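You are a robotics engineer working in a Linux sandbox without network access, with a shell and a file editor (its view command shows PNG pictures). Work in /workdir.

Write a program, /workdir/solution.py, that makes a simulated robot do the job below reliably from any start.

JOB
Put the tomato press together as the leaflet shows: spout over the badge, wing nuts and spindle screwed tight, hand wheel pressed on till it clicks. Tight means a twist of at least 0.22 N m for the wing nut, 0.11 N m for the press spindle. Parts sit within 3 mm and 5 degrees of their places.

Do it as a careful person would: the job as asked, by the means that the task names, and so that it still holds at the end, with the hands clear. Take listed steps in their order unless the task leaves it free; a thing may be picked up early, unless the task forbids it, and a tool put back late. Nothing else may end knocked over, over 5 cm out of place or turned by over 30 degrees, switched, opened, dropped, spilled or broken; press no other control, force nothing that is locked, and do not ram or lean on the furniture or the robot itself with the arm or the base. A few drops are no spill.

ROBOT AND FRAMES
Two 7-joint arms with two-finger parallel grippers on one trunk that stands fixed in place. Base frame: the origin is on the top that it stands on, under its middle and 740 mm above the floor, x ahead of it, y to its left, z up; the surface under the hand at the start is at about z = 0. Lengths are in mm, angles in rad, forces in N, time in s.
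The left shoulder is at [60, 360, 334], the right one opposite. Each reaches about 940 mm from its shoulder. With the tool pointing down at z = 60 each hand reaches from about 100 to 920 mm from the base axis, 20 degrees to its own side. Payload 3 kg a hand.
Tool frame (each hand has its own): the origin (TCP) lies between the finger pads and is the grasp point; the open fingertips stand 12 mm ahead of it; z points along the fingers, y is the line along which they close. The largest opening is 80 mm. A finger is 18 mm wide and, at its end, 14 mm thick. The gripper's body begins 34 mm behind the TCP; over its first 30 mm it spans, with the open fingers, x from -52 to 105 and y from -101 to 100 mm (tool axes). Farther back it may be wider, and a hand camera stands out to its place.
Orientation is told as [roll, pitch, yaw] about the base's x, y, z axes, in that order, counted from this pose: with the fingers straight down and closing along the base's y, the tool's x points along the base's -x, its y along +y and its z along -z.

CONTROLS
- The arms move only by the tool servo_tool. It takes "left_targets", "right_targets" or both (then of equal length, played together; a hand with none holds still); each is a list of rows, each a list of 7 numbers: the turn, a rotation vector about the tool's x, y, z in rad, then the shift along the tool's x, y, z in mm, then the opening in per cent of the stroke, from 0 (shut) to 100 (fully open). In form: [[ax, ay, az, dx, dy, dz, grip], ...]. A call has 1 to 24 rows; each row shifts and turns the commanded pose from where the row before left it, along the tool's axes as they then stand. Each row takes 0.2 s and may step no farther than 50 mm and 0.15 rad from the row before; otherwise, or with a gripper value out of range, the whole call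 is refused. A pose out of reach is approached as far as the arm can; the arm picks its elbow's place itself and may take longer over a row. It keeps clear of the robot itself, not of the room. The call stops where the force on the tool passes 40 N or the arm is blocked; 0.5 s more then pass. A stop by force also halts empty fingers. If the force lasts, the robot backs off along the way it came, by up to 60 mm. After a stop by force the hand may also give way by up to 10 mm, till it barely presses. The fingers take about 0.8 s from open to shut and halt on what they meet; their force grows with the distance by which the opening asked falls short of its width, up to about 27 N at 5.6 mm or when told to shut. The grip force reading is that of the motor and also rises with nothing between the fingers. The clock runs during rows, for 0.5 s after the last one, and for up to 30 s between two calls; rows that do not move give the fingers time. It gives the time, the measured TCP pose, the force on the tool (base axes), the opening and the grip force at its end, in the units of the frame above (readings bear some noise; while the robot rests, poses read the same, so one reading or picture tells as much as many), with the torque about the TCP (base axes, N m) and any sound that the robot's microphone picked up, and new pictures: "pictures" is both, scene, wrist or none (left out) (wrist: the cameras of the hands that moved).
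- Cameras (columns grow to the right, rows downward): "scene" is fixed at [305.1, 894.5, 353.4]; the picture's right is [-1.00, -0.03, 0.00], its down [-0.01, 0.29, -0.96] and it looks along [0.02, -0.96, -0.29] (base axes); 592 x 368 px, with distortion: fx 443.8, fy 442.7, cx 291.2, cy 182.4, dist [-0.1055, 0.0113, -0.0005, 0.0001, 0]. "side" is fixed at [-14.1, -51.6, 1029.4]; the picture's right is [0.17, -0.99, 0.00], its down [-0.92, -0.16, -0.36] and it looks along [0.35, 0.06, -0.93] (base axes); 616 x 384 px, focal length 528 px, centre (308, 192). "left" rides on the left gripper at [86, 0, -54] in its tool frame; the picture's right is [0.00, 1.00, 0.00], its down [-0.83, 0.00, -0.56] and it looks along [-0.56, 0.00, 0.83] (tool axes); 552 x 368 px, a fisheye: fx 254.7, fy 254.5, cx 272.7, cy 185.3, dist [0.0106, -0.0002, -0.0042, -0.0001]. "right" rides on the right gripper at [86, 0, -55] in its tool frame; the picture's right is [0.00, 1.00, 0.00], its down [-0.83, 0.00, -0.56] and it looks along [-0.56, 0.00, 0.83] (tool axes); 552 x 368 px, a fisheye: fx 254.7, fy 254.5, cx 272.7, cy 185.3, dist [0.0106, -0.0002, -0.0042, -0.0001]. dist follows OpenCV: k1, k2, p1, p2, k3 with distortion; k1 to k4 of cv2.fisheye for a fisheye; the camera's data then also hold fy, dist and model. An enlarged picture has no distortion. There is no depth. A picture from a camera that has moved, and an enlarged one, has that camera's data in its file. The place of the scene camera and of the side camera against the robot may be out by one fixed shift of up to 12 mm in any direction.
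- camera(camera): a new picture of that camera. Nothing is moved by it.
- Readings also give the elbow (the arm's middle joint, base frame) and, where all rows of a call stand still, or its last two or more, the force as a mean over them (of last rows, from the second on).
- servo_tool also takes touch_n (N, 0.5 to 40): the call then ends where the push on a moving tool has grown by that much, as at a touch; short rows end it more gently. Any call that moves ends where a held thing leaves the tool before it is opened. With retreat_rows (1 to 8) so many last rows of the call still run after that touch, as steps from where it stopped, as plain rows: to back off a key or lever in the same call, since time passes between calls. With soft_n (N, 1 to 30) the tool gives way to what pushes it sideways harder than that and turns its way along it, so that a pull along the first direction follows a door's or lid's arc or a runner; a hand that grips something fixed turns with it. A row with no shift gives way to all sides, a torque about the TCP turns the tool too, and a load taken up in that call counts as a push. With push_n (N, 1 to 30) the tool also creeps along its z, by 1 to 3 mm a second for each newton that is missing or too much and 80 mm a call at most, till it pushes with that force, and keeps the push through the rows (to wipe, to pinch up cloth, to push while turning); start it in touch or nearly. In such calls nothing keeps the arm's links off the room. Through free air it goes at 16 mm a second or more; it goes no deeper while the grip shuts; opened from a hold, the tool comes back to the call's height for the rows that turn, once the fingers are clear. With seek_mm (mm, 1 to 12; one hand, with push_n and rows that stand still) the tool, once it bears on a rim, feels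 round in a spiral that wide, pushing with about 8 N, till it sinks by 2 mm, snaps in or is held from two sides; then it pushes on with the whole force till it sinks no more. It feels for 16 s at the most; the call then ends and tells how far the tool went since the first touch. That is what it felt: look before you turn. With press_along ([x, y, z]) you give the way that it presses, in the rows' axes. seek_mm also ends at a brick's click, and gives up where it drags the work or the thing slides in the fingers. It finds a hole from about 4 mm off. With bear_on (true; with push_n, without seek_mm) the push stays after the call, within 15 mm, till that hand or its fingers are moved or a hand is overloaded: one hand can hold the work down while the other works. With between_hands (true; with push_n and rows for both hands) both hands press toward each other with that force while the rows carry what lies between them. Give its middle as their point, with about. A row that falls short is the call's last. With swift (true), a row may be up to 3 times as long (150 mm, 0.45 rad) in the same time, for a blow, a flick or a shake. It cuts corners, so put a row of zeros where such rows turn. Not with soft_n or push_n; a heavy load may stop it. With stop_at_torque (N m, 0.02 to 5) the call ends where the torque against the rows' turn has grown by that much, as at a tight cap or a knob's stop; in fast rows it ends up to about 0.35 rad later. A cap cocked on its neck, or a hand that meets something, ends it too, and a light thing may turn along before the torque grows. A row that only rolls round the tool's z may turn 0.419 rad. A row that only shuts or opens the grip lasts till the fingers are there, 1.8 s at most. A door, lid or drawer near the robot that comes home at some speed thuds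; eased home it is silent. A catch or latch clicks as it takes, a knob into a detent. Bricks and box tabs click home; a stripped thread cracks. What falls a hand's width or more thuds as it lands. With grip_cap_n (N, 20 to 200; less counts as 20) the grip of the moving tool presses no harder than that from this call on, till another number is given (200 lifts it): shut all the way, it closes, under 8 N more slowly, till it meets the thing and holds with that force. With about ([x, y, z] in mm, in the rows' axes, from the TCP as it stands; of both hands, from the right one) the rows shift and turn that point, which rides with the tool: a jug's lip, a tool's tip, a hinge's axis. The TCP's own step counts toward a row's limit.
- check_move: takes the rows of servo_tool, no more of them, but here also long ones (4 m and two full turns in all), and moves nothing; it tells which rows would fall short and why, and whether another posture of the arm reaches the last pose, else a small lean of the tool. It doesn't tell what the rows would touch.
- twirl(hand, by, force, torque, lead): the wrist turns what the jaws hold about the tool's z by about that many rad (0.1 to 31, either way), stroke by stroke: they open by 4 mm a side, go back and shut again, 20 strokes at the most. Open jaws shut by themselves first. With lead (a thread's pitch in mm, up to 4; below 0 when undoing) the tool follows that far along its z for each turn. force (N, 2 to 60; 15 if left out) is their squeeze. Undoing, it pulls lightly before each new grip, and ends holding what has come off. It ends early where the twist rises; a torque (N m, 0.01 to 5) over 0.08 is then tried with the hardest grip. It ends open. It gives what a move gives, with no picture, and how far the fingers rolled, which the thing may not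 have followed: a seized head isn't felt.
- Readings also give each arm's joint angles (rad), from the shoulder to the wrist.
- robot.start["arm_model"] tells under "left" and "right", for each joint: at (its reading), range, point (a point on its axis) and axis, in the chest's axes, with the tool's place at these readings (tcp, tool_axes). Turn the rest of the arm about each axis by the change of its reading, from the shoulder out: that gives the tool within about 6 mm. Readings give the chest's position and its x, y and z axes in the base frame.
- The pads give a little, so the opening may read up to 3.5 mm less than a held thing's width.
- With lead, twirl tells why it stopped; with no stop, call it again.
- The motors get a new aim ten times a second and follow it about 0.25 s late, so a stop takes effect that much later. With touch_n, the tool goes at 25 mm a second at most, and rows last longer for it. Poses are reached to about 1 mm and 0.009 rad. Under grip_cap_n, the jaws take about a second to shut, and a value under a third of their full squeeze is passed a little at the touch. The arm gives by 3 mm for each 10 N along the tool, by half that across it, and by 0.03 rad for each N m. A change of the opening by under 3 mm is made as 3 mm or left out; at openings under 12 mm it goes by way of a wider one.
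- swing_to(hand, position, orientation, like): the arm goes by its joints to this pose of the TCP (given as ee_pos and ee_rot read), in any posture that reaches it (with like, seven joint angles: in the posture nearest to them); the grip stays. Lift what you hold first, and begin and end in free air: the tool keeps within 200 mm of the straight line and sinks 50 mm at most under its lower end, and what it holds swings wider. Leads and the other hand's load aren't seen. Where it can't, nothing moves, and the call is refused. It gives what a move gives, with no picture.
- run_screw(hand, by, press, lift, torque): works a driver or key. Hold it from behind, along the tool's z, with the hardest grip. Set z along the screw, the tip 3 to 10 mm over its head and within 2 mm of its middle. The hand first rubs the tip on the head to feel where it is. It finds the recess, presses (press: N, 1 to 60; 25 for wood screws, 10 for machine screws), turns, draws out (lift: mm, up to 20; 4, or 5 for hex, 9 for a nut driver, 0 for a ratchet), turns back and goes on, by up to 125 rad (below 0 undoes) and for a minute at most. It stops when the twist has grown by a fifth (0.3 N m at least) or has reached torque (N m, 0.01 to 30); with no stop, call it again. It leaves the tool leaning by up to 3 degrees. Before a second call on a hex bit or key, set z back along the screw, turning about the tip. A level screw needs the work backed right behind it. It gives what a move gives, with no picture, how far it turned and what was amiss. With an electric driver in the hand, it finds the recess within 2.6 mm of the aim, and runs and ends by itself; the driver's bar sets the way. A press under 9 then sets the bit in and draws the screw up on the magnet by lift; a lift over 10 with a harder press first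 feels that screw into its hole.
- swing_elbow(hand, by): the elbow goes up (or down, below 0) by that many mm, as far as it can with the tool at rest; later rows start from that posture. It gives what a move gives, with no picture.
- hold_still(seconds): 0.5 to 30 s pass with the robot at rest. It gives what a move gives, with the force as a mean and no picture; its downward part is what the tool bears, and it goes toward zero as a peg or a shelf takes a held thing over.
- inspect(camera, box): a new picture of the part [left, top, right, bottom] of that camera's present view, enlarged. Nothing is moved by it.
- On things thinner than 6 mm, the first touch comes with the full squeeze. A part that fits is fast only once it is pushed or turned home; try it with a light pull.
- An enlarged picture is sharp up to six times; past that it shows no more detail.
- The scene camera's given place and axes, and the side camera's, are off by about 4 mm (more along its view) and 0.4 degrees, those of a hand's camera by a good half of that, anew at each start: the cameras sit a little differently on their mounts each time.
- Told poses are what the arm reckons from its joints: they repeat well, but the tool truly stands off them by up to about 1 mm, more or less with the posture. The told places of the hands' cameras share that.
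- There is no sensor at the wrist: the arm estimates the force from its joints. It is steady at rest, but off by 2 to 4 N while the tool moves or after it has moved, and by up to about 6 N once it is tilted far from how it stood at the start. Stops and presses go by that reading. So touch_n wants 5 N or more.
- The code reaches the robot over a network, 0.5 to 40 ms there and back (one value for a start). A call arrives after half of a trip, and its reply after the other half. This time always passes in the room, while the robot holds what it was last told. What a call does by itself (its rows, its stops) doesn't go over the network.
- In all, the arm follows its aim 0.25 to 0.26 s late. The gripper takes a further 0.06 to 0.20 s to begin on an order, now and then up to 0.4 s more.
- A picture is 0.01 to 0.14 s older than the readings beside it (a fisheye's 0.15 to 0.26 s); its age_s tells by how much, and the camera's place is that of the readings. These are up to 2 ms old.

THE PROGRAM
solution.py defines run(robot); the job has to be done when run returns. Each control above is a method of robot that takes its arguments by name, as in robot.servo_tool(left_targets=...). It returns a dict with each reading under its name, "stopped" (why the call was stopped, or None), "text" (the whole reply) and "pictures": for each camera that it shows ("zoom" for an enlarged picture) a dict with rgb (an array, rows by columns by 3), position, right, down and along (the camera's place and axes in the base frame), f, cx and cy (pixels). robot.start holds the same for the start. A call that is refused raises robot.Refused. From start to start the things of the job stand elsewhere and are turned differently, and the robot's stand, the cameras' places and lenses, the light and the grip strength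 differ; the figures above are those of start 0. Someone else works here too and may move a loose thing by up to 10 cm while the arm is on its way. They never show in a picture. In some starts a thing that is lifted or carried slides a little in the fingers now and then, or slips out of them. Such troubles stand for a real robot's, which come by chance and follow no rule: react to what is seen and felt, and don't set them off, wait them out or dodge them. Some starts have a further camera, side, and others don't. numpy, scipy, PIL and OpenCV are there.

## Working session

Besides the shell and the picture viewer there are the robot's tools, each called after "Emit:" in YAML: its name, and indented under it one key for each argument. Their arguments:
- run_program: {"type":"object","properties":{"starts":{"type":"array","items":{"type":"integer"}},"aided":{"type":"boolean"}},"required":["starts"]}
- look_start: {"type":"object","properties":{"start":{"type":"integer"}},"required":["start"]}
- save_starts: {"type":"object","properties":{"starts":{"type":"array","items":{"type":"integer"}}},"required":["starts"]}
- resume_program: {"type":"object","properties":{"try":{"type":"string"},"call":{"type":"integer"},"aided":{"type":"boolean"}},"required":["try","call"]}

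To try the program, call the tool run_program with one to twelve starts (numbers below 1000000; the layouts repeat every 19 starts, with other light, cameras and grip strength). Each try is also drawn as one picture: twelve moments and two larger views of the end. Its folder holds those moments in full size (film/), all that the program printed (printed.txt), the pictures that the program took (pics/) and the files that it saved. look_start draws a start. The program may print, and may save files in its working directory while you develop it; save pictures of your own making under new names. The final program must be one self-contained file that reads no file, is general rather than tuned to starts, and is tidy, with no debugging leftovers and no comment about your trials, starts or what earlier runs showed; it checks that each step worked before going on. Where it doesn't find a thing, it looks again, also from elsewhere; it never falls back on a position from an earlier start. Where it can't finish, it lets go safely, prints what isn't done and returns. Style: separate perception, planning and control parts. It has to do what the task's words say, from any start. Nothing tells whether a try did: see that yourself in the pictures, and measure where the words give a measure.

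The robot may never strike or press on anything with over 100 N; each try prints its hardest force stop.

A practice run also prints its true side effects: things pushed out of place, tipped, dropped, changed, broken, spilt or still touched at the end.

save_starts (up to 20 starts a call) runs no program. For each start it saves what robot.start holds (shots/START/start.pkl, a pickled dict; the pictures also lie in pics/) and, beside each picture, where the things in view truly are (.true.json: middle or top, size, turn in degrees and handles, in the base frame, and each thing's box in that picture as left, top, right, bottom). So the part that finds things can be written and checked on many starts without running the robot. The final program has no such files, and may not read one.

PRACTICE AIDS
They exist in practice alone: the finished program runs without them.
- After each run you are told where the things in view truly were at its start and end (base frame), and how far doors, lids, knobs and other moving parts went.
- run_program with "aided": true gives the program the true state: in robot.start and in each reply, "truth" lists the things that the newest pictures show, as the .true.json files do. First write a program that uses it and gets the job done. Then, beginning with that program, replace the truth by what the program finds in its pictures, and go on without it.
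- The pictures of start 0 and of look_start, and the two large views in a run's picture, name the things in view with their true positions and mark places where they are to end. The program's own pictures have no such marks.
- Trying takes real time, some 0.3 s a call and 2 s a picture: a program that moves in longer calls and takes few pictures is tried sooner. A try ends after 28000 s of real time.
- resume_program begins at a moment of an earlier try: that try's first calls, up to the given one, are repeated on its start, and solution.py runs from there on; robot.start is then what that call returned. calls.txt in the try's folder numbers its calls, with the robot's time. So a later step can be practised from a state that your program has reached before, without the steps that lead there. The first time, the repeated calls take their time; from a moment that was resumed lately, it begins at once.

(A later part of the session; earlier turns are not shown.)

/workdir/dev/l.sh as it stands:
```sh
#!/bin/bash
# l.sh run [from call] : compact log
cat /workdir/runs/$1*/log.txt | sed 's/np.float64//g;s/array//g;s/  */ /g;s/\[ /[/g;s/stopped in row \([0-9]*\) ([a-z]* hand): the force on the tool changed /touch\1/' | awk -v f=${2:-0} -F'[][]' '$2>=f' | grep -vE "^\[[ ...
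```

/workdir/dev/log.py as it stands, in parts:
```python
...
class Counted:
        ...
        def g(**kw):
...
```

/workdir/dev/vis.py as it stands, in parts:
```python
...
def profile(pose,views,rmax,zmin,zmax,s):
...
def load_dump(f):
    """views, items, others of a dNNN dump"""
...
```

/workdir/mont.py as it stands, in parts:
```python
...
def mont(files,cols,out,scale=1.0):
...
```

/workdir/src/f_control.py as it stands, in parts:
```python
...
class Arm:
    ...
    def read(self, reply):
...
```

```bash
cd /workdir && W=150 dev/l.sh 041_start69 174 | awk -F'[][]' '$2<=326' | sed 's/\.000//g' | grep -vE "press \[|settle" | head -90; cat src/b_parts.py | head -127
```

```text
[174] examine disc [231.74 60.43 32.21] 0 moved [0.31 0.15 -0.15] 0.884
[174] CHECK disc [-0.06 0.05 -0.94] -1.517 -0.939
[174] ===== drum right [365.55 254.77 41.00] 0.256 3 0.809 [231.74 60.43 22.00] 0 15 15 0
[188] examine drum [364.90 254.09 40.69] 0 moved [-0.66 -0.68 -0.31] 0.739
[190] down False [0.17 0.33 -0.60] [0.50 -0.50 1.40]
[191] TRUTH pierced drum 365 254 41 0 0
[191] shut 3.300 [0.20 0.10 1.10]
[192] TRUTH pierced drum 365 254 53 0 0
[193] TRUTH pierced drum 364 254 86 0 0
[195] grip drum 3.300 [-0.51 0.74 2.88] [0.00 -0.01 -0.03] 0.803
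[196] TRUTH pierced drum 366 253 216 0 0
[197] TRUTH pierced drum 233 59 230 0 1
[198] TRUTH pierced drum 232 58 101 0 0
[199] TRUTH pierced drum 194 36 171 0 1
[200] TRUTH pierced drum 194 36 170 0 1
[202] TRUTH pierced drum 231 59 101 0 0
[203] TRUTH pierced drum 152 57 130 0 1
[206] support disc [232.48 60.17 21.65] moved [-0.05 -0.07 -0.35] 0.640
[208] grip drum 3.300 [-0.71 0.92 2.17] [-0.00 -0.01 -0.04] 0.777
[209] TRUTH pierced drum 234 62 69 0 0
[210] TRUTH pierced drum 234 62 62 0 0
[211] TRUTH draining disc 232 61 33 0 0
[211] TRUTH pierced drum 233 62 60 0 0
[212] TRUTH pierced drum 233 62 55 0 0
[212] inserted [-0.33 0.21 -1.84] [-1.20 -1.30 5.30] [-0.12 -0.05 0.06]
[212] centre [-0.22 -0.17 -0.00]
[213] open 15.200 [-0.80 -0.40 1.90]
[221] examine drum [233.82 61.03 54.31] 0 moved [1.36 0.90 -0.34] 0.815
[221] CHECK drum [1.05 -1.98 -0.69] 2.634 inf
[221] ===== drum right [233.82 61.03 54.31] 0.256 3 0.282 [233.19 60.78 22.00] 0 15 15 0
[233] examine drum [233.75 61.58 54.33] 0 moved [-0.06 0.54 0.02] 0.788
[235] down False [0.01 -0.36 -0.40] [-0.60 -1.00 2.80]
[236] TRUTH juice basin 245 60 31 88 0
[236] TRUTH draining disc 234 61 33 0 0
[236] TRUTH pierced drum 235 61 55 0 0
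[236] shut 3 [-1.30 -1.10 3.10]
[237] TRUTH pierced drum 235 61 67 0 0
[238] TRUTH pierced drum 235 60 104 0 0
[240] grip drum 3 [-0.75 1.04 -1.56] [-0.00 -0.01 -0.05] 0.746
[241] TRUTH pierced drum 235 62 234 0 0
[242] TRUTH pierced drum 235 61 234 0 0
[243] TRUTH pierced drum 234 59 104 0 0
[244] TRUTH pierced drum 195 36 174 0 0
[245] TRUTH pierced drum 195 36 175 0 0
[248] TRUTH pierced drum 154 59 135 0 0
[251] TRUTH pierced drum 234 60 105 0 0
[251] support disc [234.88 60.53 21.81] moved [-0.00 -0.03 -0.19] 0.580
[253] grip drum 3 [-0.77 0.95 -1.32] [0.00 -0.00 -0.05] 0.793
[254] TRUTH pierced drum 237 62 69 0 0
[255] TRUTH pierced drum 236 63 69 0 0
[256] TRUTH pierced drum 235 63 70 0 0
[258] TRUTH pierced drum 236 63 62 0 0
[260] TRUTH draining disc 233 60 33 0 0
[260] TRUTH pierced drum 236 63 60 0 2
[260] touch 5.497 [0.00 0.10 0.70]
[261] TRUTH pierced drum 236 63 59 0 2
[261] touch 4.597 [0.40 0.30 -0.70]
[261] inserted [-0.06 0.49 1.69] [0.40 0.30 -0.70] [-0.12 -0.02 0.01]
[261] centre [-2.76 -0.53 -0.00]
[262] TRUTH pierced drum 233 62 61 0 2
[264] TRUTH pierced drum 232 62 62 0 2
[265] TRUTH pierced drum 232 62 61 0 2
[268] TRUTH pierced drum 234 62 57 0 2
[269] TRUTH pierced drum 234 62 55 0 0
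[269] open 14.900 [0.40 -0.50 1.10]
[279] examine drum [234.53 61.11 54.76] 0 moved [2.49 1.18 -0.06] 0.766
[279] CHECK drum [0.39 -2.32 -0.24] 2.875 inf
[279] ===== drum right [234.53 61.11 54.76] 0.256 3 0.280 [234.68 61.07 22.00] 0 15 15 0
[289] examine drum [234.20 60.36 54.34] 0 moved [-0.33 -0.75 -0.42] 0.797
[291] down False [0.47 -0.10 0.60] [0.30 -2.40 1.90]
[292] TRUTH draining disc 234 60 33 0 0
[292] TRUTH pierced drum 236 60 55 0 0
[292] shut 3.300 [-0.30 -1.70 1.60]
[293] TRUTH pierced drum 235 60 67 0 0
[294] TRUTH pierced drum 235 59 103 0 0
[295] TRUTH pierced drum 236 60 102 0 0
[296] grip drum 3.300 [-0.46 0.71 -0.92] [-0.00 -0.01 -0.03] 0.757
[297] TRUTH pierced drum 235 59 233 0 0
[298] TRUTH pierced drum 236 61 233 0 0
[299] TRUTH pierced drum 236 61 103 0 0
[300] TRUTH pierced drum 197 38 173 0 0
[301] TRUTH pierced drum 197 38 174 0 0
[303] TRUTH pierced drum 236 61 104 0 0
[304] TRUTH pierced drum 155 60 133 0 1
[307] TRUTH pierced drum 237 61 103 0 0
[307] support disc [235.16 59.71 21.16] moved [-0.12 -0.16 -0.84] 0.659
[309] grip drum 3.300 [-0.48 0.73 -0.86] [-0.00 -0.00 -0.03] 0.747
[311] TRUTH pierced drum 237 62 70 0 0
[312] TRUTH pierced drum 238 62 62 0 0
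[313] TRUTH pierced drum 236 61 56 0 1


# ======================================================================================
# The parts of the press. Each has its origin at the middle of its underside, z up.
# ======================================================================================

COLUMN_X = 82.0
BOARD_TOP, BASE_TOP, WASHER_PEG_TOP = 8.0, 18.0, 16.0
TUBE, SLEEVE_PEGS, WASHER_PEGS = shift(20, -12), (shift(20, 100), shift(20, 45)), (shift(-70, 105), shift(-70, 55))
WING = [(6.5, 3), (14, 4.7), (20.6, 12), (20.3, 17.5), (18, 20.5), (13, 20.4), (6.5, 10.5)]

NUT_ROLL = 0.28    # a nut that lies on its side rolls this far, until one wing is on the ground

SPOUT = cylinder(5, 59, 84, frame=shift(z=9) @ rot_x(math.pi / 2))
BADGE = box(-36, 36, -70, -67, 3, 15)
SPINDLE_TUBE = cylinder(9.4, BOARD_TOP, 42, bore=6.8, frame=TUBE)

SHAPES = {
    "base": Shape(
        box(-99, 99, -67, 67, 1, 17), BADGE,
        *[Round([(3.85, 17), (4, 153.6), (2.9, 156)], frame=shift(x)) for x in (-COLUMN_X, COLUMN_X)],
        *[Round([(5.3, 18), (5.3, 22), (2, 28)], frame=shift(x, y)) for x in (-46.7, 46.7) for y in (-46.7, 46.7)]),
    "basin": Shape(
        Round([(60, 0), (60, 26)], [(57.5, 4), (57.5, 26)]), Round([(5, 4), (5, 12.7), (3.7, 14)]), SPOUT),
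    "disc": Shape(
        Round([(43.5, 0.3), (43.5, 7), (11.8, 7), (11.8, 22)], [(6, 0), (6, 22)]),
        Round([(41.4, 8)], [(39.2, 8)])),
    "drum": Shape(cylinder(48, 0, 66, bore=45.3)),
    "plate": Shape(Round([(43.5, 0), (43.5, 6), (11.9, 6), (11.9, 56), (4, 56), (4, 62.8), (2.8, 64)])),
    "button": Shape(Round([(12, 0.2), (12, 8.8), (12, 13), (11, 14)], [(5.3, 0), (4.7, 0.8), (4.7, 9)])),
    "sleeve": Shape(Round([(10, 0), (10, 110)], [(5.6, 0), (4.5, 1), (4.5, 109), (5.6, 110)])),
    "crossbar": Shape(box(-100, 100, -16, 16, 0, 16), Round([(13.9, 16), (13.9, 24)], [(6.6, 16), (6.6, 23), (7.6, 24)]),
                      *[Round([(4.8, 16)], frame=shift(x)) for x in (-COLUMN_X, COLUMN_X)]),
    "washer": Shape(Round([(10.45, 0), (10.95, 0.5), (10.95, 2.5), (10.45, 3)],
                          [(5.1, 0), (4.5, 0.6), (4.5, 2.4), (5.1, 3)])),
    "nut": Shape(Round([(8, 0.3), (8, 10.8)], [(5.2, 0), (4.3, 0.9), (4.3, 10.1), (5.2, 11)]),
                 *[Prism(WING, -2, 2, rot_z(a) @ rot_x(math.pi / 2)) for a in (0, math.pi)]),
    "spindle": Shape(Round([(3.8, 0), (6, 2.4), (6, 32), (11.8, 32), (11.8, 53.6), (5, 54), (5, 64), (4.2, 65)])),
    "wheel": Shape(Round([(12.7, 0), (12.7, 15.2), (28, 15.2), (28, 25.1)], [(5.2, 0), (5.2, 10)])),
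    "drying board": Shape(box(-138, 138, -148, 148, 0, BOARD_TOP)),
    "peg board": Shape(
        box(-119, 119, -129, 129, 0, BOARD_TOP), SPINDLE_TUBE,
        *[cylinder(3.5, BOARD_TOP, 40, frame=peg) for peg in SLEEVE_PEGS],
        *[Round([(7, BOARD_TOP), (7, WASHER_PEG_TOP), (3.1, WASHER_PEG_TOP), (3.1, 20)], frame=peg) for peg in WASHER_PEGS]),
    "leaflet": Shape(Prism([(-97, 0), (97, 0), (97, 268), (48, 268)], -210, 210, rot_x(math.pi / 2))),
}


class Body:
    """A part at a pose."""

    def __init__(self, kind, pose):
        self.kind, self.shape, self.pose = kind, SHAPES[kind], pose
        self.snug = False        # whether it has been spun down its thread to a stop
        self.fumbles = 0         # how often the fingers have closed on it poorly
        self.moves = 0           # how often it has been set down
        self.examined = False    # whether it has been seen from close by

    @property
    def middle(self):
        return apply(self.pose, self.shape.middle)

    @property
    def upright_pose(self):
        return upright(self.pose, 0.7 * self.shape.high[2])

    def surface(self, step):
        return apply(self.pose, self.shape.surface(step))

    def covers(self, points, inset=0.0):
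        """Which points lie over or under the body, if it stands upright."""
        local = apply(inverse(self.pose), points)[..., :2]
        return ((local > self.shape.low[:2] + inset) & (local < self.shape.high[:2] - inset)).all(-1)


class Thread(NamedTuple):
    pitch: float
    tight: float     # the twist (N m) from which on it counts as tight
    snug: float      # the twist up to which the fingertips can spin it


class Fit(NamedTuple):
    """How a part goes onto another one."""

    kind: str
    mate: str
    seat: tuple               # its place in the mate's frame
    entry: float              # how far above its seat it first meets anything
    drop: float = 0.0         # how far above its seat it may be let go
    guide: str = None         # the part, itself loose on its seat, that it has to pass on its way down
    loose: bool = False       # whether it has so much play that it has to be slid to the middle
    stand_off: float = 0.0    # how far above its seat it comes to rest until it is screwed or pressed home
    thread: Thread = None


COLUMNS = (COLUMN_X, -COLUMN_X)
LEAFLET_STEPS = [
    Fit("basin", "base", (0, 0, 18), 8, loose=True),
    Fit("disc", "base", (0, 0, 22), 10, guide="basin", loose=True),
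    Fit("drum", "base", (0, 0, 22), 7, guide="disc", loose=True),
    Fit("plate", "base", (0, 0, 44), 44, guide="drum", loose=True),
    Fit("button", "plate", (0, 0, 56), 8, drop=4),
    *[Fit("sleeve", "base", (x, 0, 18), 138, drop=8) for x in COLUMNS],
    Fit("crossbar", "base", (0, 0, 128), 28),
    *[Fit("washer", "base", (x, 0, 144), 12, drop=5) for x in COLUMNS],
    *[Fit("nut", "base", (x, 0, 147), 9, stand_off=7.6, thread=Thread(1.25, 0.22, 0.15)) for x in COLUMNS],
    Fit("spindle", "crossbar", (0, 0, -8), 32, stand_off=21.0, thread=Thread(3.0, 0.11, 0.3)),
    Fit("wheel", "spindle", (0, 0, 54), 11, stand_off=2.0),
]


def look_alikes(kind, pose, count=24):
    """The poses at which a part of this kind fills the same space."""
    if kind in ("base", "basin"):
        return [pose]
    if kind in ("crossbar", "nut"):
        return [pose, pose @ rot_z(math.pi)]
    poses = [pose]
    if kind in ("sleeve", "washer", "drum") and pose[2, 2] < 0.5:
        poses.append(pose @ shift(z=SHAPES[kind].high[2]) @ rot_x(math.pi))
    if tilt_of(pose) > 0.1:
        poses = [p @ rot_z(math.atan2(p[2, 1], p[2, 0])) for p in poses]
    return [p @ rot_z(a) for p in poses for a in circle_of(count)]


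def nearest_alike(kind, pose, reference):
    return max(look_alikes(kind, pose, 180), key=lambda alike: (alike[:3, :3] * reference[:3, :3]).sum())
```

```bash
cd /workdir && ls runs/041_start69 | grep -E "_(195|208|221|240|253)[._]"; grep -E "^(190|191|192|209|212|235|236) " runs/041_start69/moves.txt | cut -c1-110; grep -n "def held_pose" -A32 src/*.py | cut -d- -f3- | cut -c1-160; cat mont.py
```

```text
d019_195_drum.pkl
d022_208_drum.pkl
d023_221_drum.pkl
d027_240_drum.pkl
d030_253_drum.pkl
s019_195.jpg
s022_208.jpg
s023_221.jpg
s024_221.jpg
s027_240.jpg
s030_253.jpg
190 servo r 12 [355.00 208.90  67.80] [-0.01 -0.00  2.92] [ 0.75  0.69  0.35  1.84 -0.36  0.66 -1.61] [ 0.50 -
191 servo r 1 [354.90 208.90  67.80] [-0.01 -0.00  2.92] [ 0.75  0.69  0.35  1.84 -0.36  0.66 -1.61] [0.20 0.1
192 servo r 4 [355.40 209.20  79.40] [-0.01 -0.00  2.92] [ 0.75  0.67  0.36  1.84 -0.35  0.68 -1.61] [-0.20 -1
209 servo r 2 [272.10  37.80  95.70] [-0.01  0.01 -2.15] [ 0.36  0.26  0.66  2.55 -0.39  0.41 -2.78] [-0.20 -1
212 servo r 7 [271.90  38.10  81.90] [-0.01  0.00 -2.15] [ 0.39  0.30  0.61  2.54 -0.45  0.39 -2.73] [-1.20 -1
235 servo r 11 [274.00  37.70  78.00] [-0.00  0.00 -2.10] [ 0.42  0.31  0.58  2.53 -0.45  0.38 -2.78] [-0.60 -
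236 servo r 1 [273.90  37.70  78.10] [-0.00  0.00 -2.10] [ 0.42  0.31  0.58  2.53 -0.46  0.38 -2.78] [-1.30 -1
src/d_vision.py:218:def held_pose(shape, taken, last, view, downs):
    """The pose of a held part in the tool's frame, from a picture in that frame, and how well it fits.
    Since it was taken, or last seen, it may have swung between the pads or slid where it has been down."""
    about = apply(inverse(taken), (0, 0, 4))
    slides = np.c_[np.zeros((len(downs), 3)), np.multiply(downs, (1, 0, 1))]
    doubt = np.diag(np.square((0.012, 0.04, 0.012, 0.35, 0.3, 0.35))) + 4.0 * slides.T @ slides / len(slides)
    best = best_fit(shape, taken, [view], doubt, about=about)
    other = best if last is taken else best_fit(shape, last, [view], doubt, about=about)
    best = other if other[1] > best[1] + 0.03 else best
    if best[1] < 0.6:
        starts = [shift(*far * slides.mean(0)[3:]) @ shift(x, 0, 4) @ rot_y(pitch) @ shift(z=-4) @ taken
                  for far, x, pitch in itertools.product((0, 4, 8), (-3, 0, 3), (-0.3, 0, 0.3))]
        poses = [fit_pose(shape, start, [view], doubt=(0.04, 0.2, 0.03, 2.0, 0.4, 2.0), about=about) for start in starts]
        other = max(((pose, edge_support(shape, pose, [view], (), 0.3)) for pose in poses), key=lambda fit: fit[1])
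        best = other if other[1] > best[1] + 0.07 else best
    return best


# Straight edges of a finger pad, in the finger's frame.
PAD_EDGES = np.array([
    [(8.8, 2.5, -5.3), (8.8, 8.5, -5.3)], [(-8.8, 2.0, -5.3), (-8.8, 8.5, -5.3)],
    [(8.8, 9.39, -4.3), (8.8, 9.39, 7.0)], [(6.8, 8.24, -5.3), (-7.8, 8.24, -5.3)],
    [(7.1, 2.0, 11.18), (7.1, 9.0, 11.18)], [(-8.8, 0.0, -4.8), (-8.8, 0.0, -0.3)]])


def pad_edges(gap, side):
    points = np.linspace(PAD_EDGES[:, 0], PAD_EDGES[:, 1], 8, axis=1).reshape(-1, 3) + [0, gap / 2, 0]
    tangents = np.repeat(unit(PAD_EDGES[:, 1] - PAD_EDGES[:, 0]), 8, axis=0)
    return points * [1, side, 1], tangents * [1, side, 1]


def true_mount(shots):
    """Where the camera sits on the hand, from pictures of the pads: (view in the tool frame, pad edges).
import sys,cv2,numpy as np
def mont(files,cols,out,scale=1.0):
    ims=[cv2.imread(f) if isinstance(f,str) else f for f in files]
    ims=[cv2.resize(i,None,fx=scale,fy=scale,interpolation=cv2.INTER_AREA if scale<1 else cv2.INTER_CUBIC) for i in ims]
    h=max(i.shape[0] for i in ims);w=max(i.shape[1] for i in ims)
    rows=(len(ims)+cols-1)//cols
    M=np.zeros((rows*h,cols*w,3),np.uint8)
    for k,i in enumerate(ims):
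        M[k//cols*h:k//cols*h+i.shape[0],k%cols*w:k%cols*w+i.shape[1]]=i
        if isinstance(files[k],str): cv2.putText(M,files[k][-30:],(k%cols*w+3,k//cols*h+12),0,0.4,(0,255,255),1)
    cv2.imwrite(out,M)
if __name__=='__main__':
    mont(sys.argv[4:],int(sys.argv[2]),sys.argv[1],float(sys.argv[3]))
```

```bash
cd /workdir && cat src/d_vision.py
```

```text
# ======================================================================================
# Perception I: pictures, and fitting a part's edges to them
# ======================================================================================

def camera_pose(picture):
    axes = np.column_stack([picture["right"], picture["down"], picture["along"]])
    pose = shift(*picture["position"])
    pose[:3, :3] = Rotation.from_matrix(axes).as_matrix()
    return pose


def look_up(image, pixels):
    """Bilinear samples of an image; zero outside it."""
    flat = pixels.reshape(-1, 2).astype(np.float32)
    padded = np.pad(flat, ((0, -len(flat) % 512 + 512), (0, 0))).reshape(-1, 512, 2)
    values = cv2.remap(image, padded, None, cv2.INTER_LINEAR)
    return values.reshape(-1, *image.shape[2:])[:len(flat)].reshape(*pixels.shape[:-1], *image.shape[2:])


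class View:
    """A picture without distortion, with its camera and the things known to block its sight."""

    def __init__(self, rgb, pose, focal, centre, blockers=()):
        self.rgb, self.pose, self.focal, self.centre = rgb, pose, focal, np.array(centre, float)
        self.blockers = list(blockers)
        self.size = np.array(rgb.shape[1::-1])
        smooth = cv2.GaussianBlur(rgb.astype(np.float32), (0, 0), 1.0)
        gx, gy = (cv2.Sobel(smooth, cv2.CV_32F, *order, scale=1 / 8) for order in ((1, 0), (0, 1)))
        tensor = np.stack([(gx * gx).mean(2), (gx * gy).mean(2), (gy * gy).mean(2)], -1)
        grain = np.percentile(np.sqrt(tensor[::3, ::3, 0] + tensor[::3, ::3, 2]), 40)
        brightness = cv2.GaussianBlur(smooth.mean(2), (0, 0), 4.0)
        self.tensor = tensor / ((0.012 * brightness + 1.5 * grain + 0.05) ** 2)[..., None]
        self.chroma = -np.diff(np.log(smooth + 4), axis=2)    # red against green, green against blue
        self.wood = np.zeros(2)                               # the chroma of the table in this camera

    @property
    def eye(self):
        return self.pose[:3, 3]

    def project(self, points):
        local = (points - self.eye) @ self.pose[:3, :3]
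        return local[..., :2] / np.maximum(local[..., 2:], 1.0) * self.focal + self.centre

    def rays(self, pixels):
        flat = (np.asarray(pixels, float) - self.centre) / self.focal
        return unit(np.concatenate([flat, np.ones_like(flat[..., :1])], -1) @ self.pose[:3, :3].T)

    def shows(self, points, border=3):
        pixels = self.project(points)
        return ((pixels > border) & (pixels < self.size - 1 - border)).all(-1)

    def pixel_size(self, point):
        return np.linalg.norm(point - self.eye) / self.focal

    def edge_strength(self, pixels, direction):
        """0 to 1: how clearly an edge runs through each pixel in the given direction."""
        return directed_strength(look_up(self.tensor, pixels), direction[..., 0], direction[..., 1])

    def layers(self):
        """The strength of edges in eight directions."""
        return [(255 * directed_strength(self.tensor, math.cos(a), math.sin(a)) ** 2).astype(np.uint8)
                for a in circle_of(8) / 2]

    def edge_maps(self, tolerance):
        """For each direction: how much an edge within the tolerance (in pixels) stands out against
        edges of other directions. Also gives the scale of the maps."""
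        block, width = max(1, int(tolerance / 1.5)), 2 * int(round(0.8 * tolerance)) + 1
        grown = [cv2.dilate(layer, np.ones((width, width), np.uint8))[::block, ::block] for layer in self.layers]
        maps = np.array([cv2.GaussianBlur(g.astype(np.float32), (0, 0), 0.6 * tolerance / block) for g in grown])
        return (maps - 0.8 * maps.mean(0)) / 255, 1 / block

    def tint(self, name, points):
        """0 to 1: how clearly the picture has the named colour where the points show."""
        red, yellow = np.moveaxis(look_up(self.chroma, self.project(points)) - self.wood, -1, 0)
        excess = {"red": red - 0.12, "brass": yellow - 0.13 - np.abs(red + 0.03), "grey": np.minimum(-0.1 - red, -yellow)}
        return np.clip(excess[name] / 0.1, 0, 1)


def directed_strength(tensor, c, s):
    xx, xy, yy = np.moveaxis(tensor, -1, 0)
    along = np.maximum(xx * c * c + 2 * xy * c * s + yy * s * s, 0)
    excess = np.maximum(np.sqrt(np.maximum(xx + yy - along, 0)) - 1.5 * np.sqrt(along), 0)
    return excess / (excess + 1.0)


def hidden_by(shape, pose, points, eye):
    """Which points the shape at this pose hides from the eye."""
    to_local = inverse(pose)
    points, eye = apply(to_local, points), apply(to_local, eye)
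    directions = unit(eye - points)
    with np.errstate(divide="ignore", invalid="ignore"):
        bounds = (np.stack([shape.low - 0.5, shape.high + 0.5])[:, None] - points) / directions
    first = np.maximum(bounds.min(0).max(1), 0.8)
    last = np.minimum(bounds.max(0).min(1), np.linalg.norm(eye - points, axis=1))
    hidden = last > first
    if hidden.any():
        count = int(np.clip((last - first)[hidden].max() / 1.5, 6, 70))
        depths = first[hidden, None] + (last - first)[hidden, None] * np.linspace(0, 1, count) ** 1.4
        samples = points[hidden, None] + depths[..., None] * directions[hidden, None]
        hidden[hidden] = shape.contains(samples, 0.15).any(1)
    return hidden


def visible_edges(shape, pose, view, others=()):
    """Points and tangents, in the shape's frame, of the edges that the view should show."""
    field = view.pixel_size(apply(pose, shape.middle)) * view.size[0]
    step = float(np.clip(min(shape.reach / 16, field / 70), 1.0, 6.0))
    points, tangents = shape.edges(apply(inverse(pose), view.eye), step)
    world = apply(pose, points)
    seen = view.shows(world)
    seen &= np.abs((unit(world - view.eye) * (tangents @ pose[:3, :3].T)).sum(1)) < 0.95
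    for blocker, place in [(shape, pose), *view.blockers, *others]:
        seen[seen] = ~hidden_by(blocker, place, world[seen], view.eye)
    return points[seen], tangents[seen]


def match_edges(view, points, tangents, spread):
    """For each edge point: the normal across the line of sight, how far off the picture's edge
    lies along it (mm), and how sure that is."""
    normals = unit(np.cross(tangents, points - view.eye))
    pixel = view.pixel_size(points.mean(0))
    spread = max(spread, 1.2 * pixel)
    step = max(0.7 * pixel, spread / 8)
    offsets = np.arange(-int(2.5 * spread / step) - 1, int(2.5 * spread / step) + 2) * step
    direction = unit(view.project(points + 0.2 * tangents) - view.project(points))
    profile = view.edge_strength(view.project(points[:, None] + offsets[:, None] * normals[:, None]),
                                 direction[:, None])
    before, here, after = profile[:, :-2], profile[:, 1:-1], profile[:, 2:]
    peak = offsets[1:-1] + step * np.clip((after - before) / np.maximum(4 * here - 2 * before - 2 * after, 1e-6), -0.5, 0.5)
    weight = ((here > before) & (here >= after)) * here ** 3 * np.exp(-0.5 * (peak / spread) ** 2)
    total = weight.sum(1)
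    return normals, (weight * peak).sum(1) / (total + 1e-9), total / (total + 0.08)


def edge_equations(view, pose, edges, spread, pivot):
    """Normal equations for a small turn about the pivot and a shift that align the edges."""
    if len(edges[0]) < 4:
        return np.zeros((6, 6)), np.zeros(6)
    points = apply(pose, edges[0])
    normals, offsets, weights = match_edges(view, points, edges[1] @ pose[:3, :3].T, spread)
    rows = np.c_[np.cross(points - pivot, normals), normals]
    weights = weights / (0.3 * spread + view.pixel_size(pivot)) ** 2 / 4
    return (rows.T * weights) @ rows, (rows.T * weights) @ offsets


def discount_size(matrix, vector, sight, doubt):
    """The equations if, by its size in the picture, a thing's distance is known only within the doubt."""
    along = np.r_[0.0, 0.0, 0.0, unit(sight)]
    column = matrix @ along
    gain = column / (along @ column + 1 / doubt ** 2)
    return matrix - np.outer(gain, column), vector - gain * (along @ vector)


def nudged(pose, twist, pivot):
    return shift(*(pivot + twist[3:])) @ turn(twist[:3]) @ shift(*-pivot) @ pose


FREE = (0.5, 0.5, 0.5, 30.0, 30.0, 30.0)
LEVEL = (1e-4, 1e-4, 0.5, 30.0, 30.0, 30.0)


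def fit_pose(shape, pose, views, spreads=(3.0, 1.5, 0.7, 0.35), doubt=FREE, others=(), about=None):
    """The pose near the given one at which the shape's edges lie on those of the pictures.
    doubt: how far the pose may be off, as turns and shifts (base axes) of a point of the shape;
    or their covariance."""
    prior, total = np.linalg.inv(doubt if np.ndim(doubt) == 2 else np.diag(np.square(doubt))), np.zeros(6)
    size_doubt = 0.45 / np.median(shape.high - shape.low)
    for spread in spreads:
        edges = [visible_edges(shape, pose, view, others) for view in views]
        for _ in range(5):
            pivot = apply(pose, shape.middle if about is None else about)
            matrix, vector = prior.copy(), -prior @ total
            for view, seen in zip(views, edges):
                sight = apply(pose, shape.middle) - view.eye
                a, b = discount_size(*edge_equations(view, pose, seen, spread, pivot), sight,
                                     size_doubt * np.linalg.norm(sight))
                matrix, vector = matrix + a, vector + b
            twist = 1.3 * np.linalg.solve(matrix, vector)
            pose, total = nudged(pose, twist, pivot), total + twist
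            if np.linalg.norm(twist[3:]) + shape.reach * np.linalg.norm(twist[:3]) < 0.04 * spread:
                break
    return pose


def confirmed_edges(shape, pose, views, others=(), tolerance=0.5):
    """0 to 1 for each of the shape's visible edge points: how well the pictures confirm it."""
    values = [np.zeros(0)]
    for view in views:
        points, tangents = visible_edges(shape, pose, view, others)
        if len(points) >= 4:
            values.append(match_edges(view, apply(pose, points), tangents @ pose[:3, :3].T, tolerance)[2])
    return np.concatenate(values)


def edge_support(shape, pose, views, others=(), tolerance=0.5):
    """0 to 1: the share of the shape's visible edges that the pictures confirm."""
    values = confirmed_edges(shape, pose, views, others, tolerance)
    return float(values.sum() / (len(values) + 4))


NARROWING = (3.0, 1.5, 0.7, 0.35)


def best_fit(shape, pose, views, doubt, others=(), about=None, widest=3.0):
    """Like fit_pose, but a wide search is believed only where it does better than a narrow one.
    Also gives the share of the edges that the pictures confirm."""
    best = pose, -1.0
    for first in reversed(range(NARROWING.index(widest), len(NARROWING) - 1)):
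        found = fit_pose(shape, pose, views, NARROWING[first:], doubt, others, about)
        support = edge_support(shape, found, views, others, 0.3)
        best = (found, support) if support > best[1] + 0.005 else best
    return best


def held_pose(shape, taken, last, view, downs):
    """The pose of a held part in the tool's frame, from a picture in that frame, and how well it fits.
    Since it was taken, or last seen, it may have swung between the pads or slid where it has been down."""
    about = apply(inverse(taken), (0, 0, 4))
    slides = np.c_[np.zeros((len(downs), 3)), np.multiply(downs, (1, 0, 1))]
    doubt = np.diag(np.square((0.012, 0.04, 0.012, 0.35, 0.3, 0.35))) + 4.0 * slides.T @ slides / len(slides)
    best = best_fit(shape, taken, [view], doubt, about=about)
    other = best if last is taken else best_fit(shape, last, [view], doubt, about=about)
    best = other if other[1] > best[1] + 0.03 else best
    if best[1] < 0.6:
        starts = [shift(*far * slides.mean(0)[3:]) @ shift(x, 0, 4) @ rot_y(pitch) @ shift(z=-4) @ taken
                  for far, x, pitch in itertools.product((0, 4, 8), (-3, 0, 3), (-0.3, 0, 0.3))]
        poses = [fit_pose(shape, start, [view], doubt=(0.04, 0.2, 0.03, 2.0, 0.4, 2.0), about=about) for start in starts]
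        other = max(((pose, edge_support(shape, pose, [view], (), 0.3)) for pose in poses), key=lambda fit: fit[1])
        best = other if other[1] > best[1] + 0.07 else best
    return best


# Straight edges of a finger pad, in the finger's frame.
PAD_EDGES = np.array([
    [(8.8, 2.5, -5.3), (8.8, 8.5, -5.3)], [(-8.8, 2.0, -5.3), (-8.8, 8.5, -5.3)],
    [(8.8, 9.39, -4.3), (8.8, 9.39, 7.0)], [(6.8, 8.24, -5.3), (-7.8, 8.24, -5.3)],
    [(7.1, 2.0, 11.18), (7.1, 9.0, 11.18)], [(-8.8, 0.0, -4.8), (-8.8, 0.0, -0.3)]])


def pad_edges(gap, side):
    points = np.linspace(PAD_EDGES[:, 0], PAD_EDGES[:, 1], 8, axis=1).reshape(-1, 3) + [0, gap / 2, 0]
    tangents = np.repeat(unit(PAD_EDGES[:, 1] - PAD_EDGES[:, 0]), 8, axis=0)
    return points * [1, side, 1], tangents * [1, side, 1]


def true_mount(shots):
    """Where the camera sits on the hand, from pictures of the pads: (view in the tool frame, pad edges).
    Returns the correction to the told camera pose, and how well the pads fit."""
    told = shots[0][0].pose
    grid = np.stack(np.meshgrid(spaced(-7.5, 7.5, 0.3), spaced(-7.5, 7.5, 0.3), spaced(-12, 12, 1.0)), -1).reshape(-1, 3)
    offsets, score = grid @ told[:3, :3].T, 0.0
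    for view, (points, tangents) in shots:
        direction = unit(view.project(points + tangents) - view.project(points))[::2]
        score = score + view.edge_strength(view.project(points[::2] + offsets[:, None]), direction).sum(1)
    pads, total = shift(*offsets[np.argmax(score)]), np.zeros(6)
    prior = np.diag([1 / 0.002 ** 2] * 3 + [0.0] * 3)
    for spread in np.repeat((0.4, 0.25, 0.15, 0.1), 6):
        matrix, vector = prior + 0.01 * np.eye(6), -prior @ total
        for view, edges in shots:
            a, b = edge_equations(view, pads, edges, spread, np.zeros(3))
            matrix, vector = matrix + 4 * a, vector + 4 * b
        twist = np.linalg.solve(matrix, vector)
        pads, total = nudged(pads, twist, np.zeros(3)), total + twist
    support = np.mean([match_edges(view, apply(pads, p), t, 0.1)[2].mean() for view, (p, t) in shots])
    return inverse(told) @ inverse(pads) @ told, support
```

```bash
cd /workdir && python3 mont.py /tmp/m.png 2 1.0 runs/041_start69/s022_208.jpg runs/041_start69/s023_221.jpg; cat dev/vis.py | head -40
```

```text
import glob,sys,json,pickle,time
sys.path.insert(0,'/workdir/dev');sys.path.insert(0,'/workdir')
import util,mont
exec(''.join(open(f).read() for f in sorted(glob.glob('/workdir/src/*.py'))))
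np.set_printoptions(suppress=True,linewidth=200,precision=3)
def view_of(f,fix=np.eye(4)):
    c=util.load(f);return View(c['rgb'],camera_pose(c)@fix,c['f'],(c['cx']-.5,c['cy']-.5))
def draw(v,items,scale=1.,gain=None,crop=None):
    im=v.rgb[:,:,::-1].astype(np.float32);g=gain or 200/np.percentile(im,97)
    im=cv2.resize(np.clip(255*(im*g/255)**0.75,0,255).astype(np.uint8),None,fx=scale,fy=scale,interpolation=cv2.INTER_CUBIC)
    allu=[]
    for sh,pose in items:
        p,t=visible_edges(sh,pose,v)
        U=(v.project(apply(pose,p))+.5)*scale-.5;allu.append(U)
        for u in U: cv2.circle(im,(int(round(u[0]*16)),int(round(u[1]*16))),14,(0,255,0),-1,cv2.LINE_AA,4)
    if crop and len(allu[0]):
        lo=np.maximum(allu[0].min(0)-crop,0).astype(int);hi=(allu[0].max(0)+crop).astype(int);im=im[lo[1]:hi[1],lo[0]:hi[0]]
    return im
def bundle(items,fix,spreads=(4,3,2,1.5,1,0.7,.5,.35,.35)):
    """items: [shape,pose,[views],doubt]; views carry .told"""
    for sp in spreads:
        for it in range(4):
            n=len(items);A=np.zeros((6*n+6,)*2);b=np.zeros(6*n+6)
            for k,(sh,pose,views,doubt) in enumerate(items):
                piv=apply(pose,sh.middle);s=slice(6*k,6*k+6);A[s,s]+=np.diag(1/np.square(doubt))
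                for v in views:
                    v.pose=v.told@fix
                    a,c=edge_equations(v,pose,visible_edges(sh,pose,v),sp,piv)
                    R=v.pose[:3,:3];d=piv-v.eye;D=np.array([[0,-d[2],d[1]],[d[2],0,-d[0]],[-d[1],d[0],0]])
                    M=np.zeros((6,6*n+6));M[:,s]=np.eye(6);M[:3,-6:-3]=-R;M[3:,-6:-3]=D@R;M[3:,-3:]=-R
                    A+=M.T@a@M;b+=M.T@c
            A[-6:,-6:]+=np.diag([1e4]*3+[.1]*3)
            x=np.linalg.solve(A,b)
            for k,i in enumerate(items): i[1]=nudged(i[1],x[6*k:6*k+6],apply(i[1],i[0].middle))
            fix=fix@shift(*x[-3:])@turn(x[-6:-3])
    for i in items:
        for v in i[2]: v.pose=v.told@fix
    return fix
def profile(pose,views,rmax,zmin,zmax,s):
    rs=np.arange(0,rmax,s);zs=np.arange(zmax,zmin,-s);a=circle_of(72);out=[]
```

View /tmp/m.png

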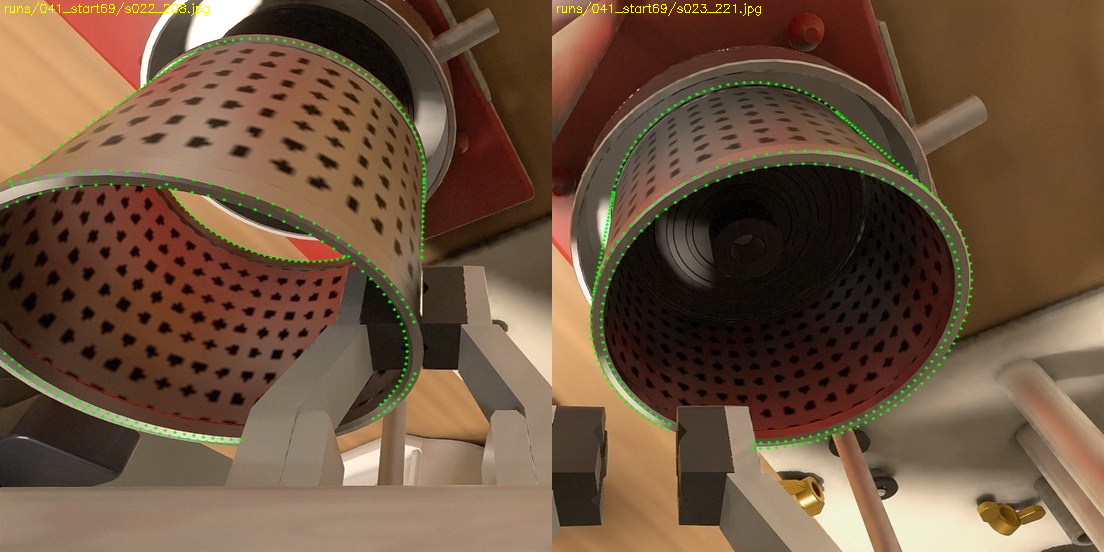

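```bash
cd /workdir && cat > dev/bias.py <<'EOF'
import glob,re,sys,numpy as np
np.set_printoptions(precision=1,suppress=True)
kind=sys.argv[1]
num=lambda s:[float(x) for x in re.findall(r'-?\d+\.?\d*',s)]
for d in sorted(glob.glob('runs/0[3-9]*_start*')):
    try: L=open(d+'/log.txt').read().split('\n');M={int(l.split()[0]):l for l in open(d+'/moves.txt')}
    except: continue
    sup=g=ins=None;cen=np.zeros(2)
    for l in L:
        m=re.match(r'\[(\d+)\] (\w+) (.*)',l)
        if not m: continue
        c,w,rest=int(m[1]),m[2],m[3]
        if w=='support': sup=np.array(num(rest)[:2]);g=ins=None;cen=np.zeros(2)
        if w=='press': pr=np.array(num(rest)[:2])
        if w=='grip' and rest.startswith(kind) and sup is not None: g=num(rest);pr0=pr
        if w=='inserted' and g:
            ins=np.array(num(rest)[:3]);yaw=num(M[c])[7] if c in M else 0
        if w=='centre' and g: cen=np.array(num(rest)[:2]);cen*=np.linalg.norm(cen)>.5
        if w=='examine' and rest.startswith(kind) and ins is not None:
            e=(np.array(num(rest)[:2])-pr)-(sup+ins[:2]+cen-pr0)
            x=np.array([-np.cos(yaw),-np.sin(yaw)]);y=np.array([-np.sin(yaw),np.cos(yaw)])
            print(d[5:],c,'err tool',np.array([e@x,e@y]),'dz',ins[2],'grip',g[0],g[1:4],g[4:7],g[7]);g=ins=sup=None
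EOF
python3 dev/bias.py drum
```

```text
034_start23 292 err tool [0.  0.4] dz -0.18 grip 3.0 [-0.26, 0.52, 1.51] [0.0, -0.0, -0.01] 0.708
037_start38 246 err tool [ 0.8 -0.9] dz -0.34 grip 3.0 [0.17, 0.1, 0.84] [0.0, -0.01, -0.01] 0.659
037_start39 286 err tool [0.4 0.6] dz 0.6 grip 4.0 [-1.47, -0.77, 0.52] [0.0, -0.01, 0.01] 0.693
037_start41 260 err tool [1.  0.3] dz -1.33 grip 3.9 [-0.52, 0.68, 1.62] [-0.0, -0.01, -0.03] 0.723
037_start43 286 err tool [0.7 0.1] dz -0.84 grip 3.9 [0.16, -0.17, 0.96] [-0.01, -0.0, 0.01] 0.743
038_start46 220 err tool [0.6 0.3] dz -0.41 grip 3.0 [-0.16, 0.55, 2.18] [0.0, -0.02, -0.01] 0.68
038_start48 271 err tool [1.  1.7] dz -0.92 grip 3.0 [-0.44, 0.72, 3.17] [-0.0, -0.01, -0.02] 0.658
038_start55 212 err tool [1.1 1.1] dz -0.8 grip 3.4 [-0.42, 0.63, 1.99] [-0.0, -0.01, -0.03] 0.62
038_start57 350 err tool [ 0.8 -0.6] dz -1.89 grip 3.6 [-0.35, -0.57, 2.61] [-0.0, -0.01, 0.02] 0.711
039_start50 240 err tool [ 2.  -1.1] dz -2.41 grip 3.0 [-0.13, -0.38, 2.59] [0.0, -0.01, 0.01] 0.755
039_start53 270 err tool [0.6 0.6] dz -0.98 grip 2.9 [-2.59, -0.81, 1.26] [0.0, -0.01, 0.02] 0.744
039_start65 218 err tool [-0.4  0.6] dz -0.22 grip 3.2 [-0.43, -0.3, 0.09] [0.0, -0.0, 0.02] 0.667
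039_start76 295 err tool [ 1.5 -1.1] dz -3.06 grip 3.4 [-0.26, -0.66, 2.94] [-0.0, -0.01, 0.02] 0.729
041_start58 261 err tool [0.9 0.8] dz -1.54 grip 3.1 [0.01, 0.22, 2.3] [0.0, -0.01, -0.0] 0.713
041_start69 221 err tool [1.6 1. ] dz -1.84 grip 3.3 [-0.71, 0.92, 2.17] [-0.0, -0.01, -0.04] 0.777
041_start69 279 err tool [0.9 2.1] dz 1.69 grip 3.0 [-0.77, 0.95, -1.32] [0.0, -0.0, -0.05] 0.793
041_start69 326 err tool [1.9 1.1] dz -1.87 grip 3.3 [-0.48, 0.73, -0.86] [-0.0, -0.0, -0.03] 0.747
041_start72 331 err tool [ 1.2 -1.1] dz -2.1 grip 3.2 [-0.29, -0.46, 2.3] [0.0, -0.01, 0.02] 0.739
041_start74 275 err tool [ 0.4 -0.6] dz 0.58 grip 2.8 [0.0, -0.07, 10.23] [0.02, -0.0, -0.01] 0.639
```

```bash
cd /workdir && sed -n 40,80p dev/vis.py; grep -n "^class Round" -A48 src/a_geometry.py
```

```text
    rs=np.arange(0,rmax,s);zs=np.arange(zmax,zmin,-s);a=circle_of(72);out=[]
    P=np.stack(np.broadcast_arrays(rs[None,:,None]*np.cos(a),rs[None,:,None]*np.sin(a),zs[:,None,None]),-1);T=np.c_[-np.sin(a),np.cos(a),0*a]
    W=apply(pose,P);acc=0
    for v in views:
        u=v.project(W);d=unit(v.project(W+.2*T@pose[:3,:3].T)-u);acc=acc+(v.edge_strength(u,d)**2).mean(-1)
    im=cv2.cvtColor((np.clip(acc/acc.max(),0,1)**1.5*255).astype(np.uint8),cv2.COLOR_GRAY2BGR)
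    from scipy.ndimage import maximum_filter
    pk=np.argwhere((acc==maximum_filter(acc,int(1.2/s)*2+1))&(acc>.4*acc.max()))
    return im,[(round(float(rs[j]),1),round(float(zs[i]),1),round(float(acc[i,j]/len(views)),2)) for i,j in pk]
def plane(v,frame,x0,x1,y0,y1,s,grid=5):
    xs=np.arange(x0,x1,s);ys=np.arange(y1,y0,-s);P=np.stack(np.broadcast_arrays(xs[None],ys[:,None],0.),-1)
    im=look_up(v.rgb,v.project(apply(frame,P)))[:,:,::-1].astype(np.float32);im=np.clip(255*(im/np.percentile(im,98))**.7,0,255).astype(np.uint8).copy()
    for x in np.arange(np.ceil(x0/grid)*grid,x1,grid):
        k=int(round((x-x0)/s));im[::4,k:k+1]=(255,255,0);cv2.putText(im,'%g'%x,(k+1,10),0,.33,(255,0,0))
    for y in np.arange(np.ceil(y0/grid)*grid,y1,grid):
        k=int(round((y1-y)/s));im[k:k+1,::4]=(255,255,0);cv2.putText(im,'%g'%y,(0,k-1),0,.33,(255,0,0))
    return im
def note(*a): pass
def show(*a): pass
_IDX={}
def load_dump(f):
    """views, items, others of a dNNN dump"""
    import os
    d=os.path.dirname(f)
    if d not in _IDX:
        _IDX[d]={}
        for p in glob.glob(d+'/pics/*zoom*.png'): _IDX[d][int(cv2.imread(p).sum())]=p
    V,I,O=pickle.load(open(f,'rb'));S=dict(SHAPES,finger=FINGER);g=lambda L:[(S[n],p) for n,p in L];views=[]
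    for s,pose,fo,c,b,w in V:
        v=View(cv2.imread(_IDX[d][s])[:,:,::-1].copy(),pose,fo,c,g(b));v.wood=w;views.append(v)
    return views,g(I),g(O)
121:class Round:
122-    """A solid of revolution about z. Its outer and inner profiles list (radius, height), going up."""
123-
124-    def __init__(self, outer, inner=(), frame=None):
125-        self.outer, self.inner = np.array(outer, float), np.array(inner, float).reshape(-1, 2)
126-        self.frame = np.eye(4) if frame is None else frame
127-
128-    def contains(self, points, inset):
129-        r, z = np.hypot(points[..., 0], points[..., 1]), points[..., 2]
130-        inside = r < np.interp(z, self.outer[:, 1], self.outer[:, 0], left=-np.inf, right=-np.inf) - inset
131-        if len(self.inner):
132-            inside &= r > np.interp(z, self.inner[:, 1], self.inner[:, 0], left=-np.inf, right=-np.inf) + inset
133-        return inside
134-
135-    def surface(self, step):
136-        low, high = self.outer[[0, -1], 1]
137-        ends = [(np.interp(z, self.inner[:, 1], self.inner[:, 0], left=0, right=0) if len(self.inner) else 0, z)
138-                for z in (low, high)]
139-        profile = [ends[0], *self.outer, ends[1]]
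140-        points = []
141-        for r, z in np.concatenate([spaced(a, b, step)[:-1] for a, b in zip(profile, profile[1:])] + [ends[1:]]):
142-            angles = circle_of(max(1, int(math.ceil(2 * math.pi * r / step))))
143-            points.append(np.c_[r * np.cos(angles), r * np.sin(angles), np.full(len(angles), z)])
144-        return np.concatenate(points)
145-
146-    def edges(self, eye, step):
147-        """Points and tangents of the rims and of the outlines as seen from the eye."""
148-        points, tangents = [], []
149-        for r, z in np.r_[self.outer, self.inner]:
150-            angles = circle_of(max(8, int(2 * math.pi * r / step)))
151-            c, s, zero = np.cos(angles), np.sin(angles), np.zeros(len(angles))
152-            points.append(np.c_[r * c, r * s, zero + z])
153-            tangents.append(np.c_[-s, c, zero])
154-        reach = math.hypot(eye[0], eye[1])
155-        for (r0, z0), (r1, z1) in zip(self.outer, self.outer[1:]):
156-            level_radius = r0 + (r1 - r0) * (eye[2] - z0) / max(z1 - z0, 1e-6)
157-            for side in (-1, 1) if reach > abs(level_radius) and z1 - z0 > step else ():
158-                angle = math.atan2(eye[1], eye[0]) + side * math.acos(level_radius / reach)
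159-                line = spaced(*[[r * math.cos(angle), r * math.sin(angle), z] for r, z in ((r0, z0), (r1, z1))], step)
160-                points.append((line[1:] + line[:-1]) / 2)
161-                tangents.append(np.tile(unit(line[1] - line[0]), (len(line) - 1, 1)))
162-        return np.concatenate(points), np.concatenate(tangents)
163-
164-
165-def cylinder(radius, low, high, bore=0.0, frame=None):
166-    return Round([(radius, low), (radius, high)], [(bore, low), (bore, high)] if bore else (), frame)
167-
168-
169-class Prism:
```

```bash
cd /workdir && cat > dev/q6.py <<'EOF'
exec(open('/workdir/dev/vis.py').read())
ims=[]
for f in sys.argv[1:]:
    V,I,O=load_dump(glob.glob('runs/'+f)[0]);pose=I[0][1]
    im,pk=profile(pose,V,54,-5,72,0.1);print(f,len(V),pk)
    ims.append(np.concatenate([im[:150,380:],im[-150:,380:]]))
mont.mont(ims,len(ims),'/tmp/m.png',2.0)
EOF
ls runs/041_start{58,72,74}/*drum.pkl; python3 dev/q6.py 041_start69/d017*drum* 041_start69/d023*drum* 041_start69/d019*drum* 041_start69/d022*drum*
```

```text
runs/041_start58/d021_217_drum.pkl
runs/041_start58/d023_225_drum.pkl
runs/041_start58/d026_237_drum.pkl
runs/041_start58/d027_261_drum.pkl
runs/041_start58/d032_297_drum.pkl
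runs/041_start58/state_0205_drum.pkl
runs/041_start72/d021_227_drum.pkl
runs/041_start72/d023_234_drum.pkl
runs/041_start72/d024_280_drum.pkl
runs/041_start72/d026_287_drum.pkl
runs/041_start72/d029_298_drum.pkl
runs/041_start72/d032_309_drum.pkl
runs/041_start72/d033_331_drum.pkl
runs/041_start72/d040_409_drum.pkl
runs/041_start72/state_0210_drum.pkl
runs/041_start74/d019_233_drum.pkl
runs/041_start74/d021_240_drum.pkl
runs/041_start74/d024_253_drum.pkl
runs/041_start74/d025_275_drum.pkl
runs/041_start74/d030_310_drum.pkl
runs/041_start74/state_0223_drum.pklbash: 10266 Killed                     python3 dev/q6.py 041_start69/d017*drum* 041_start69/d023*drum* 041_start69/d019*drum* 041_start69/d022*drum*
```

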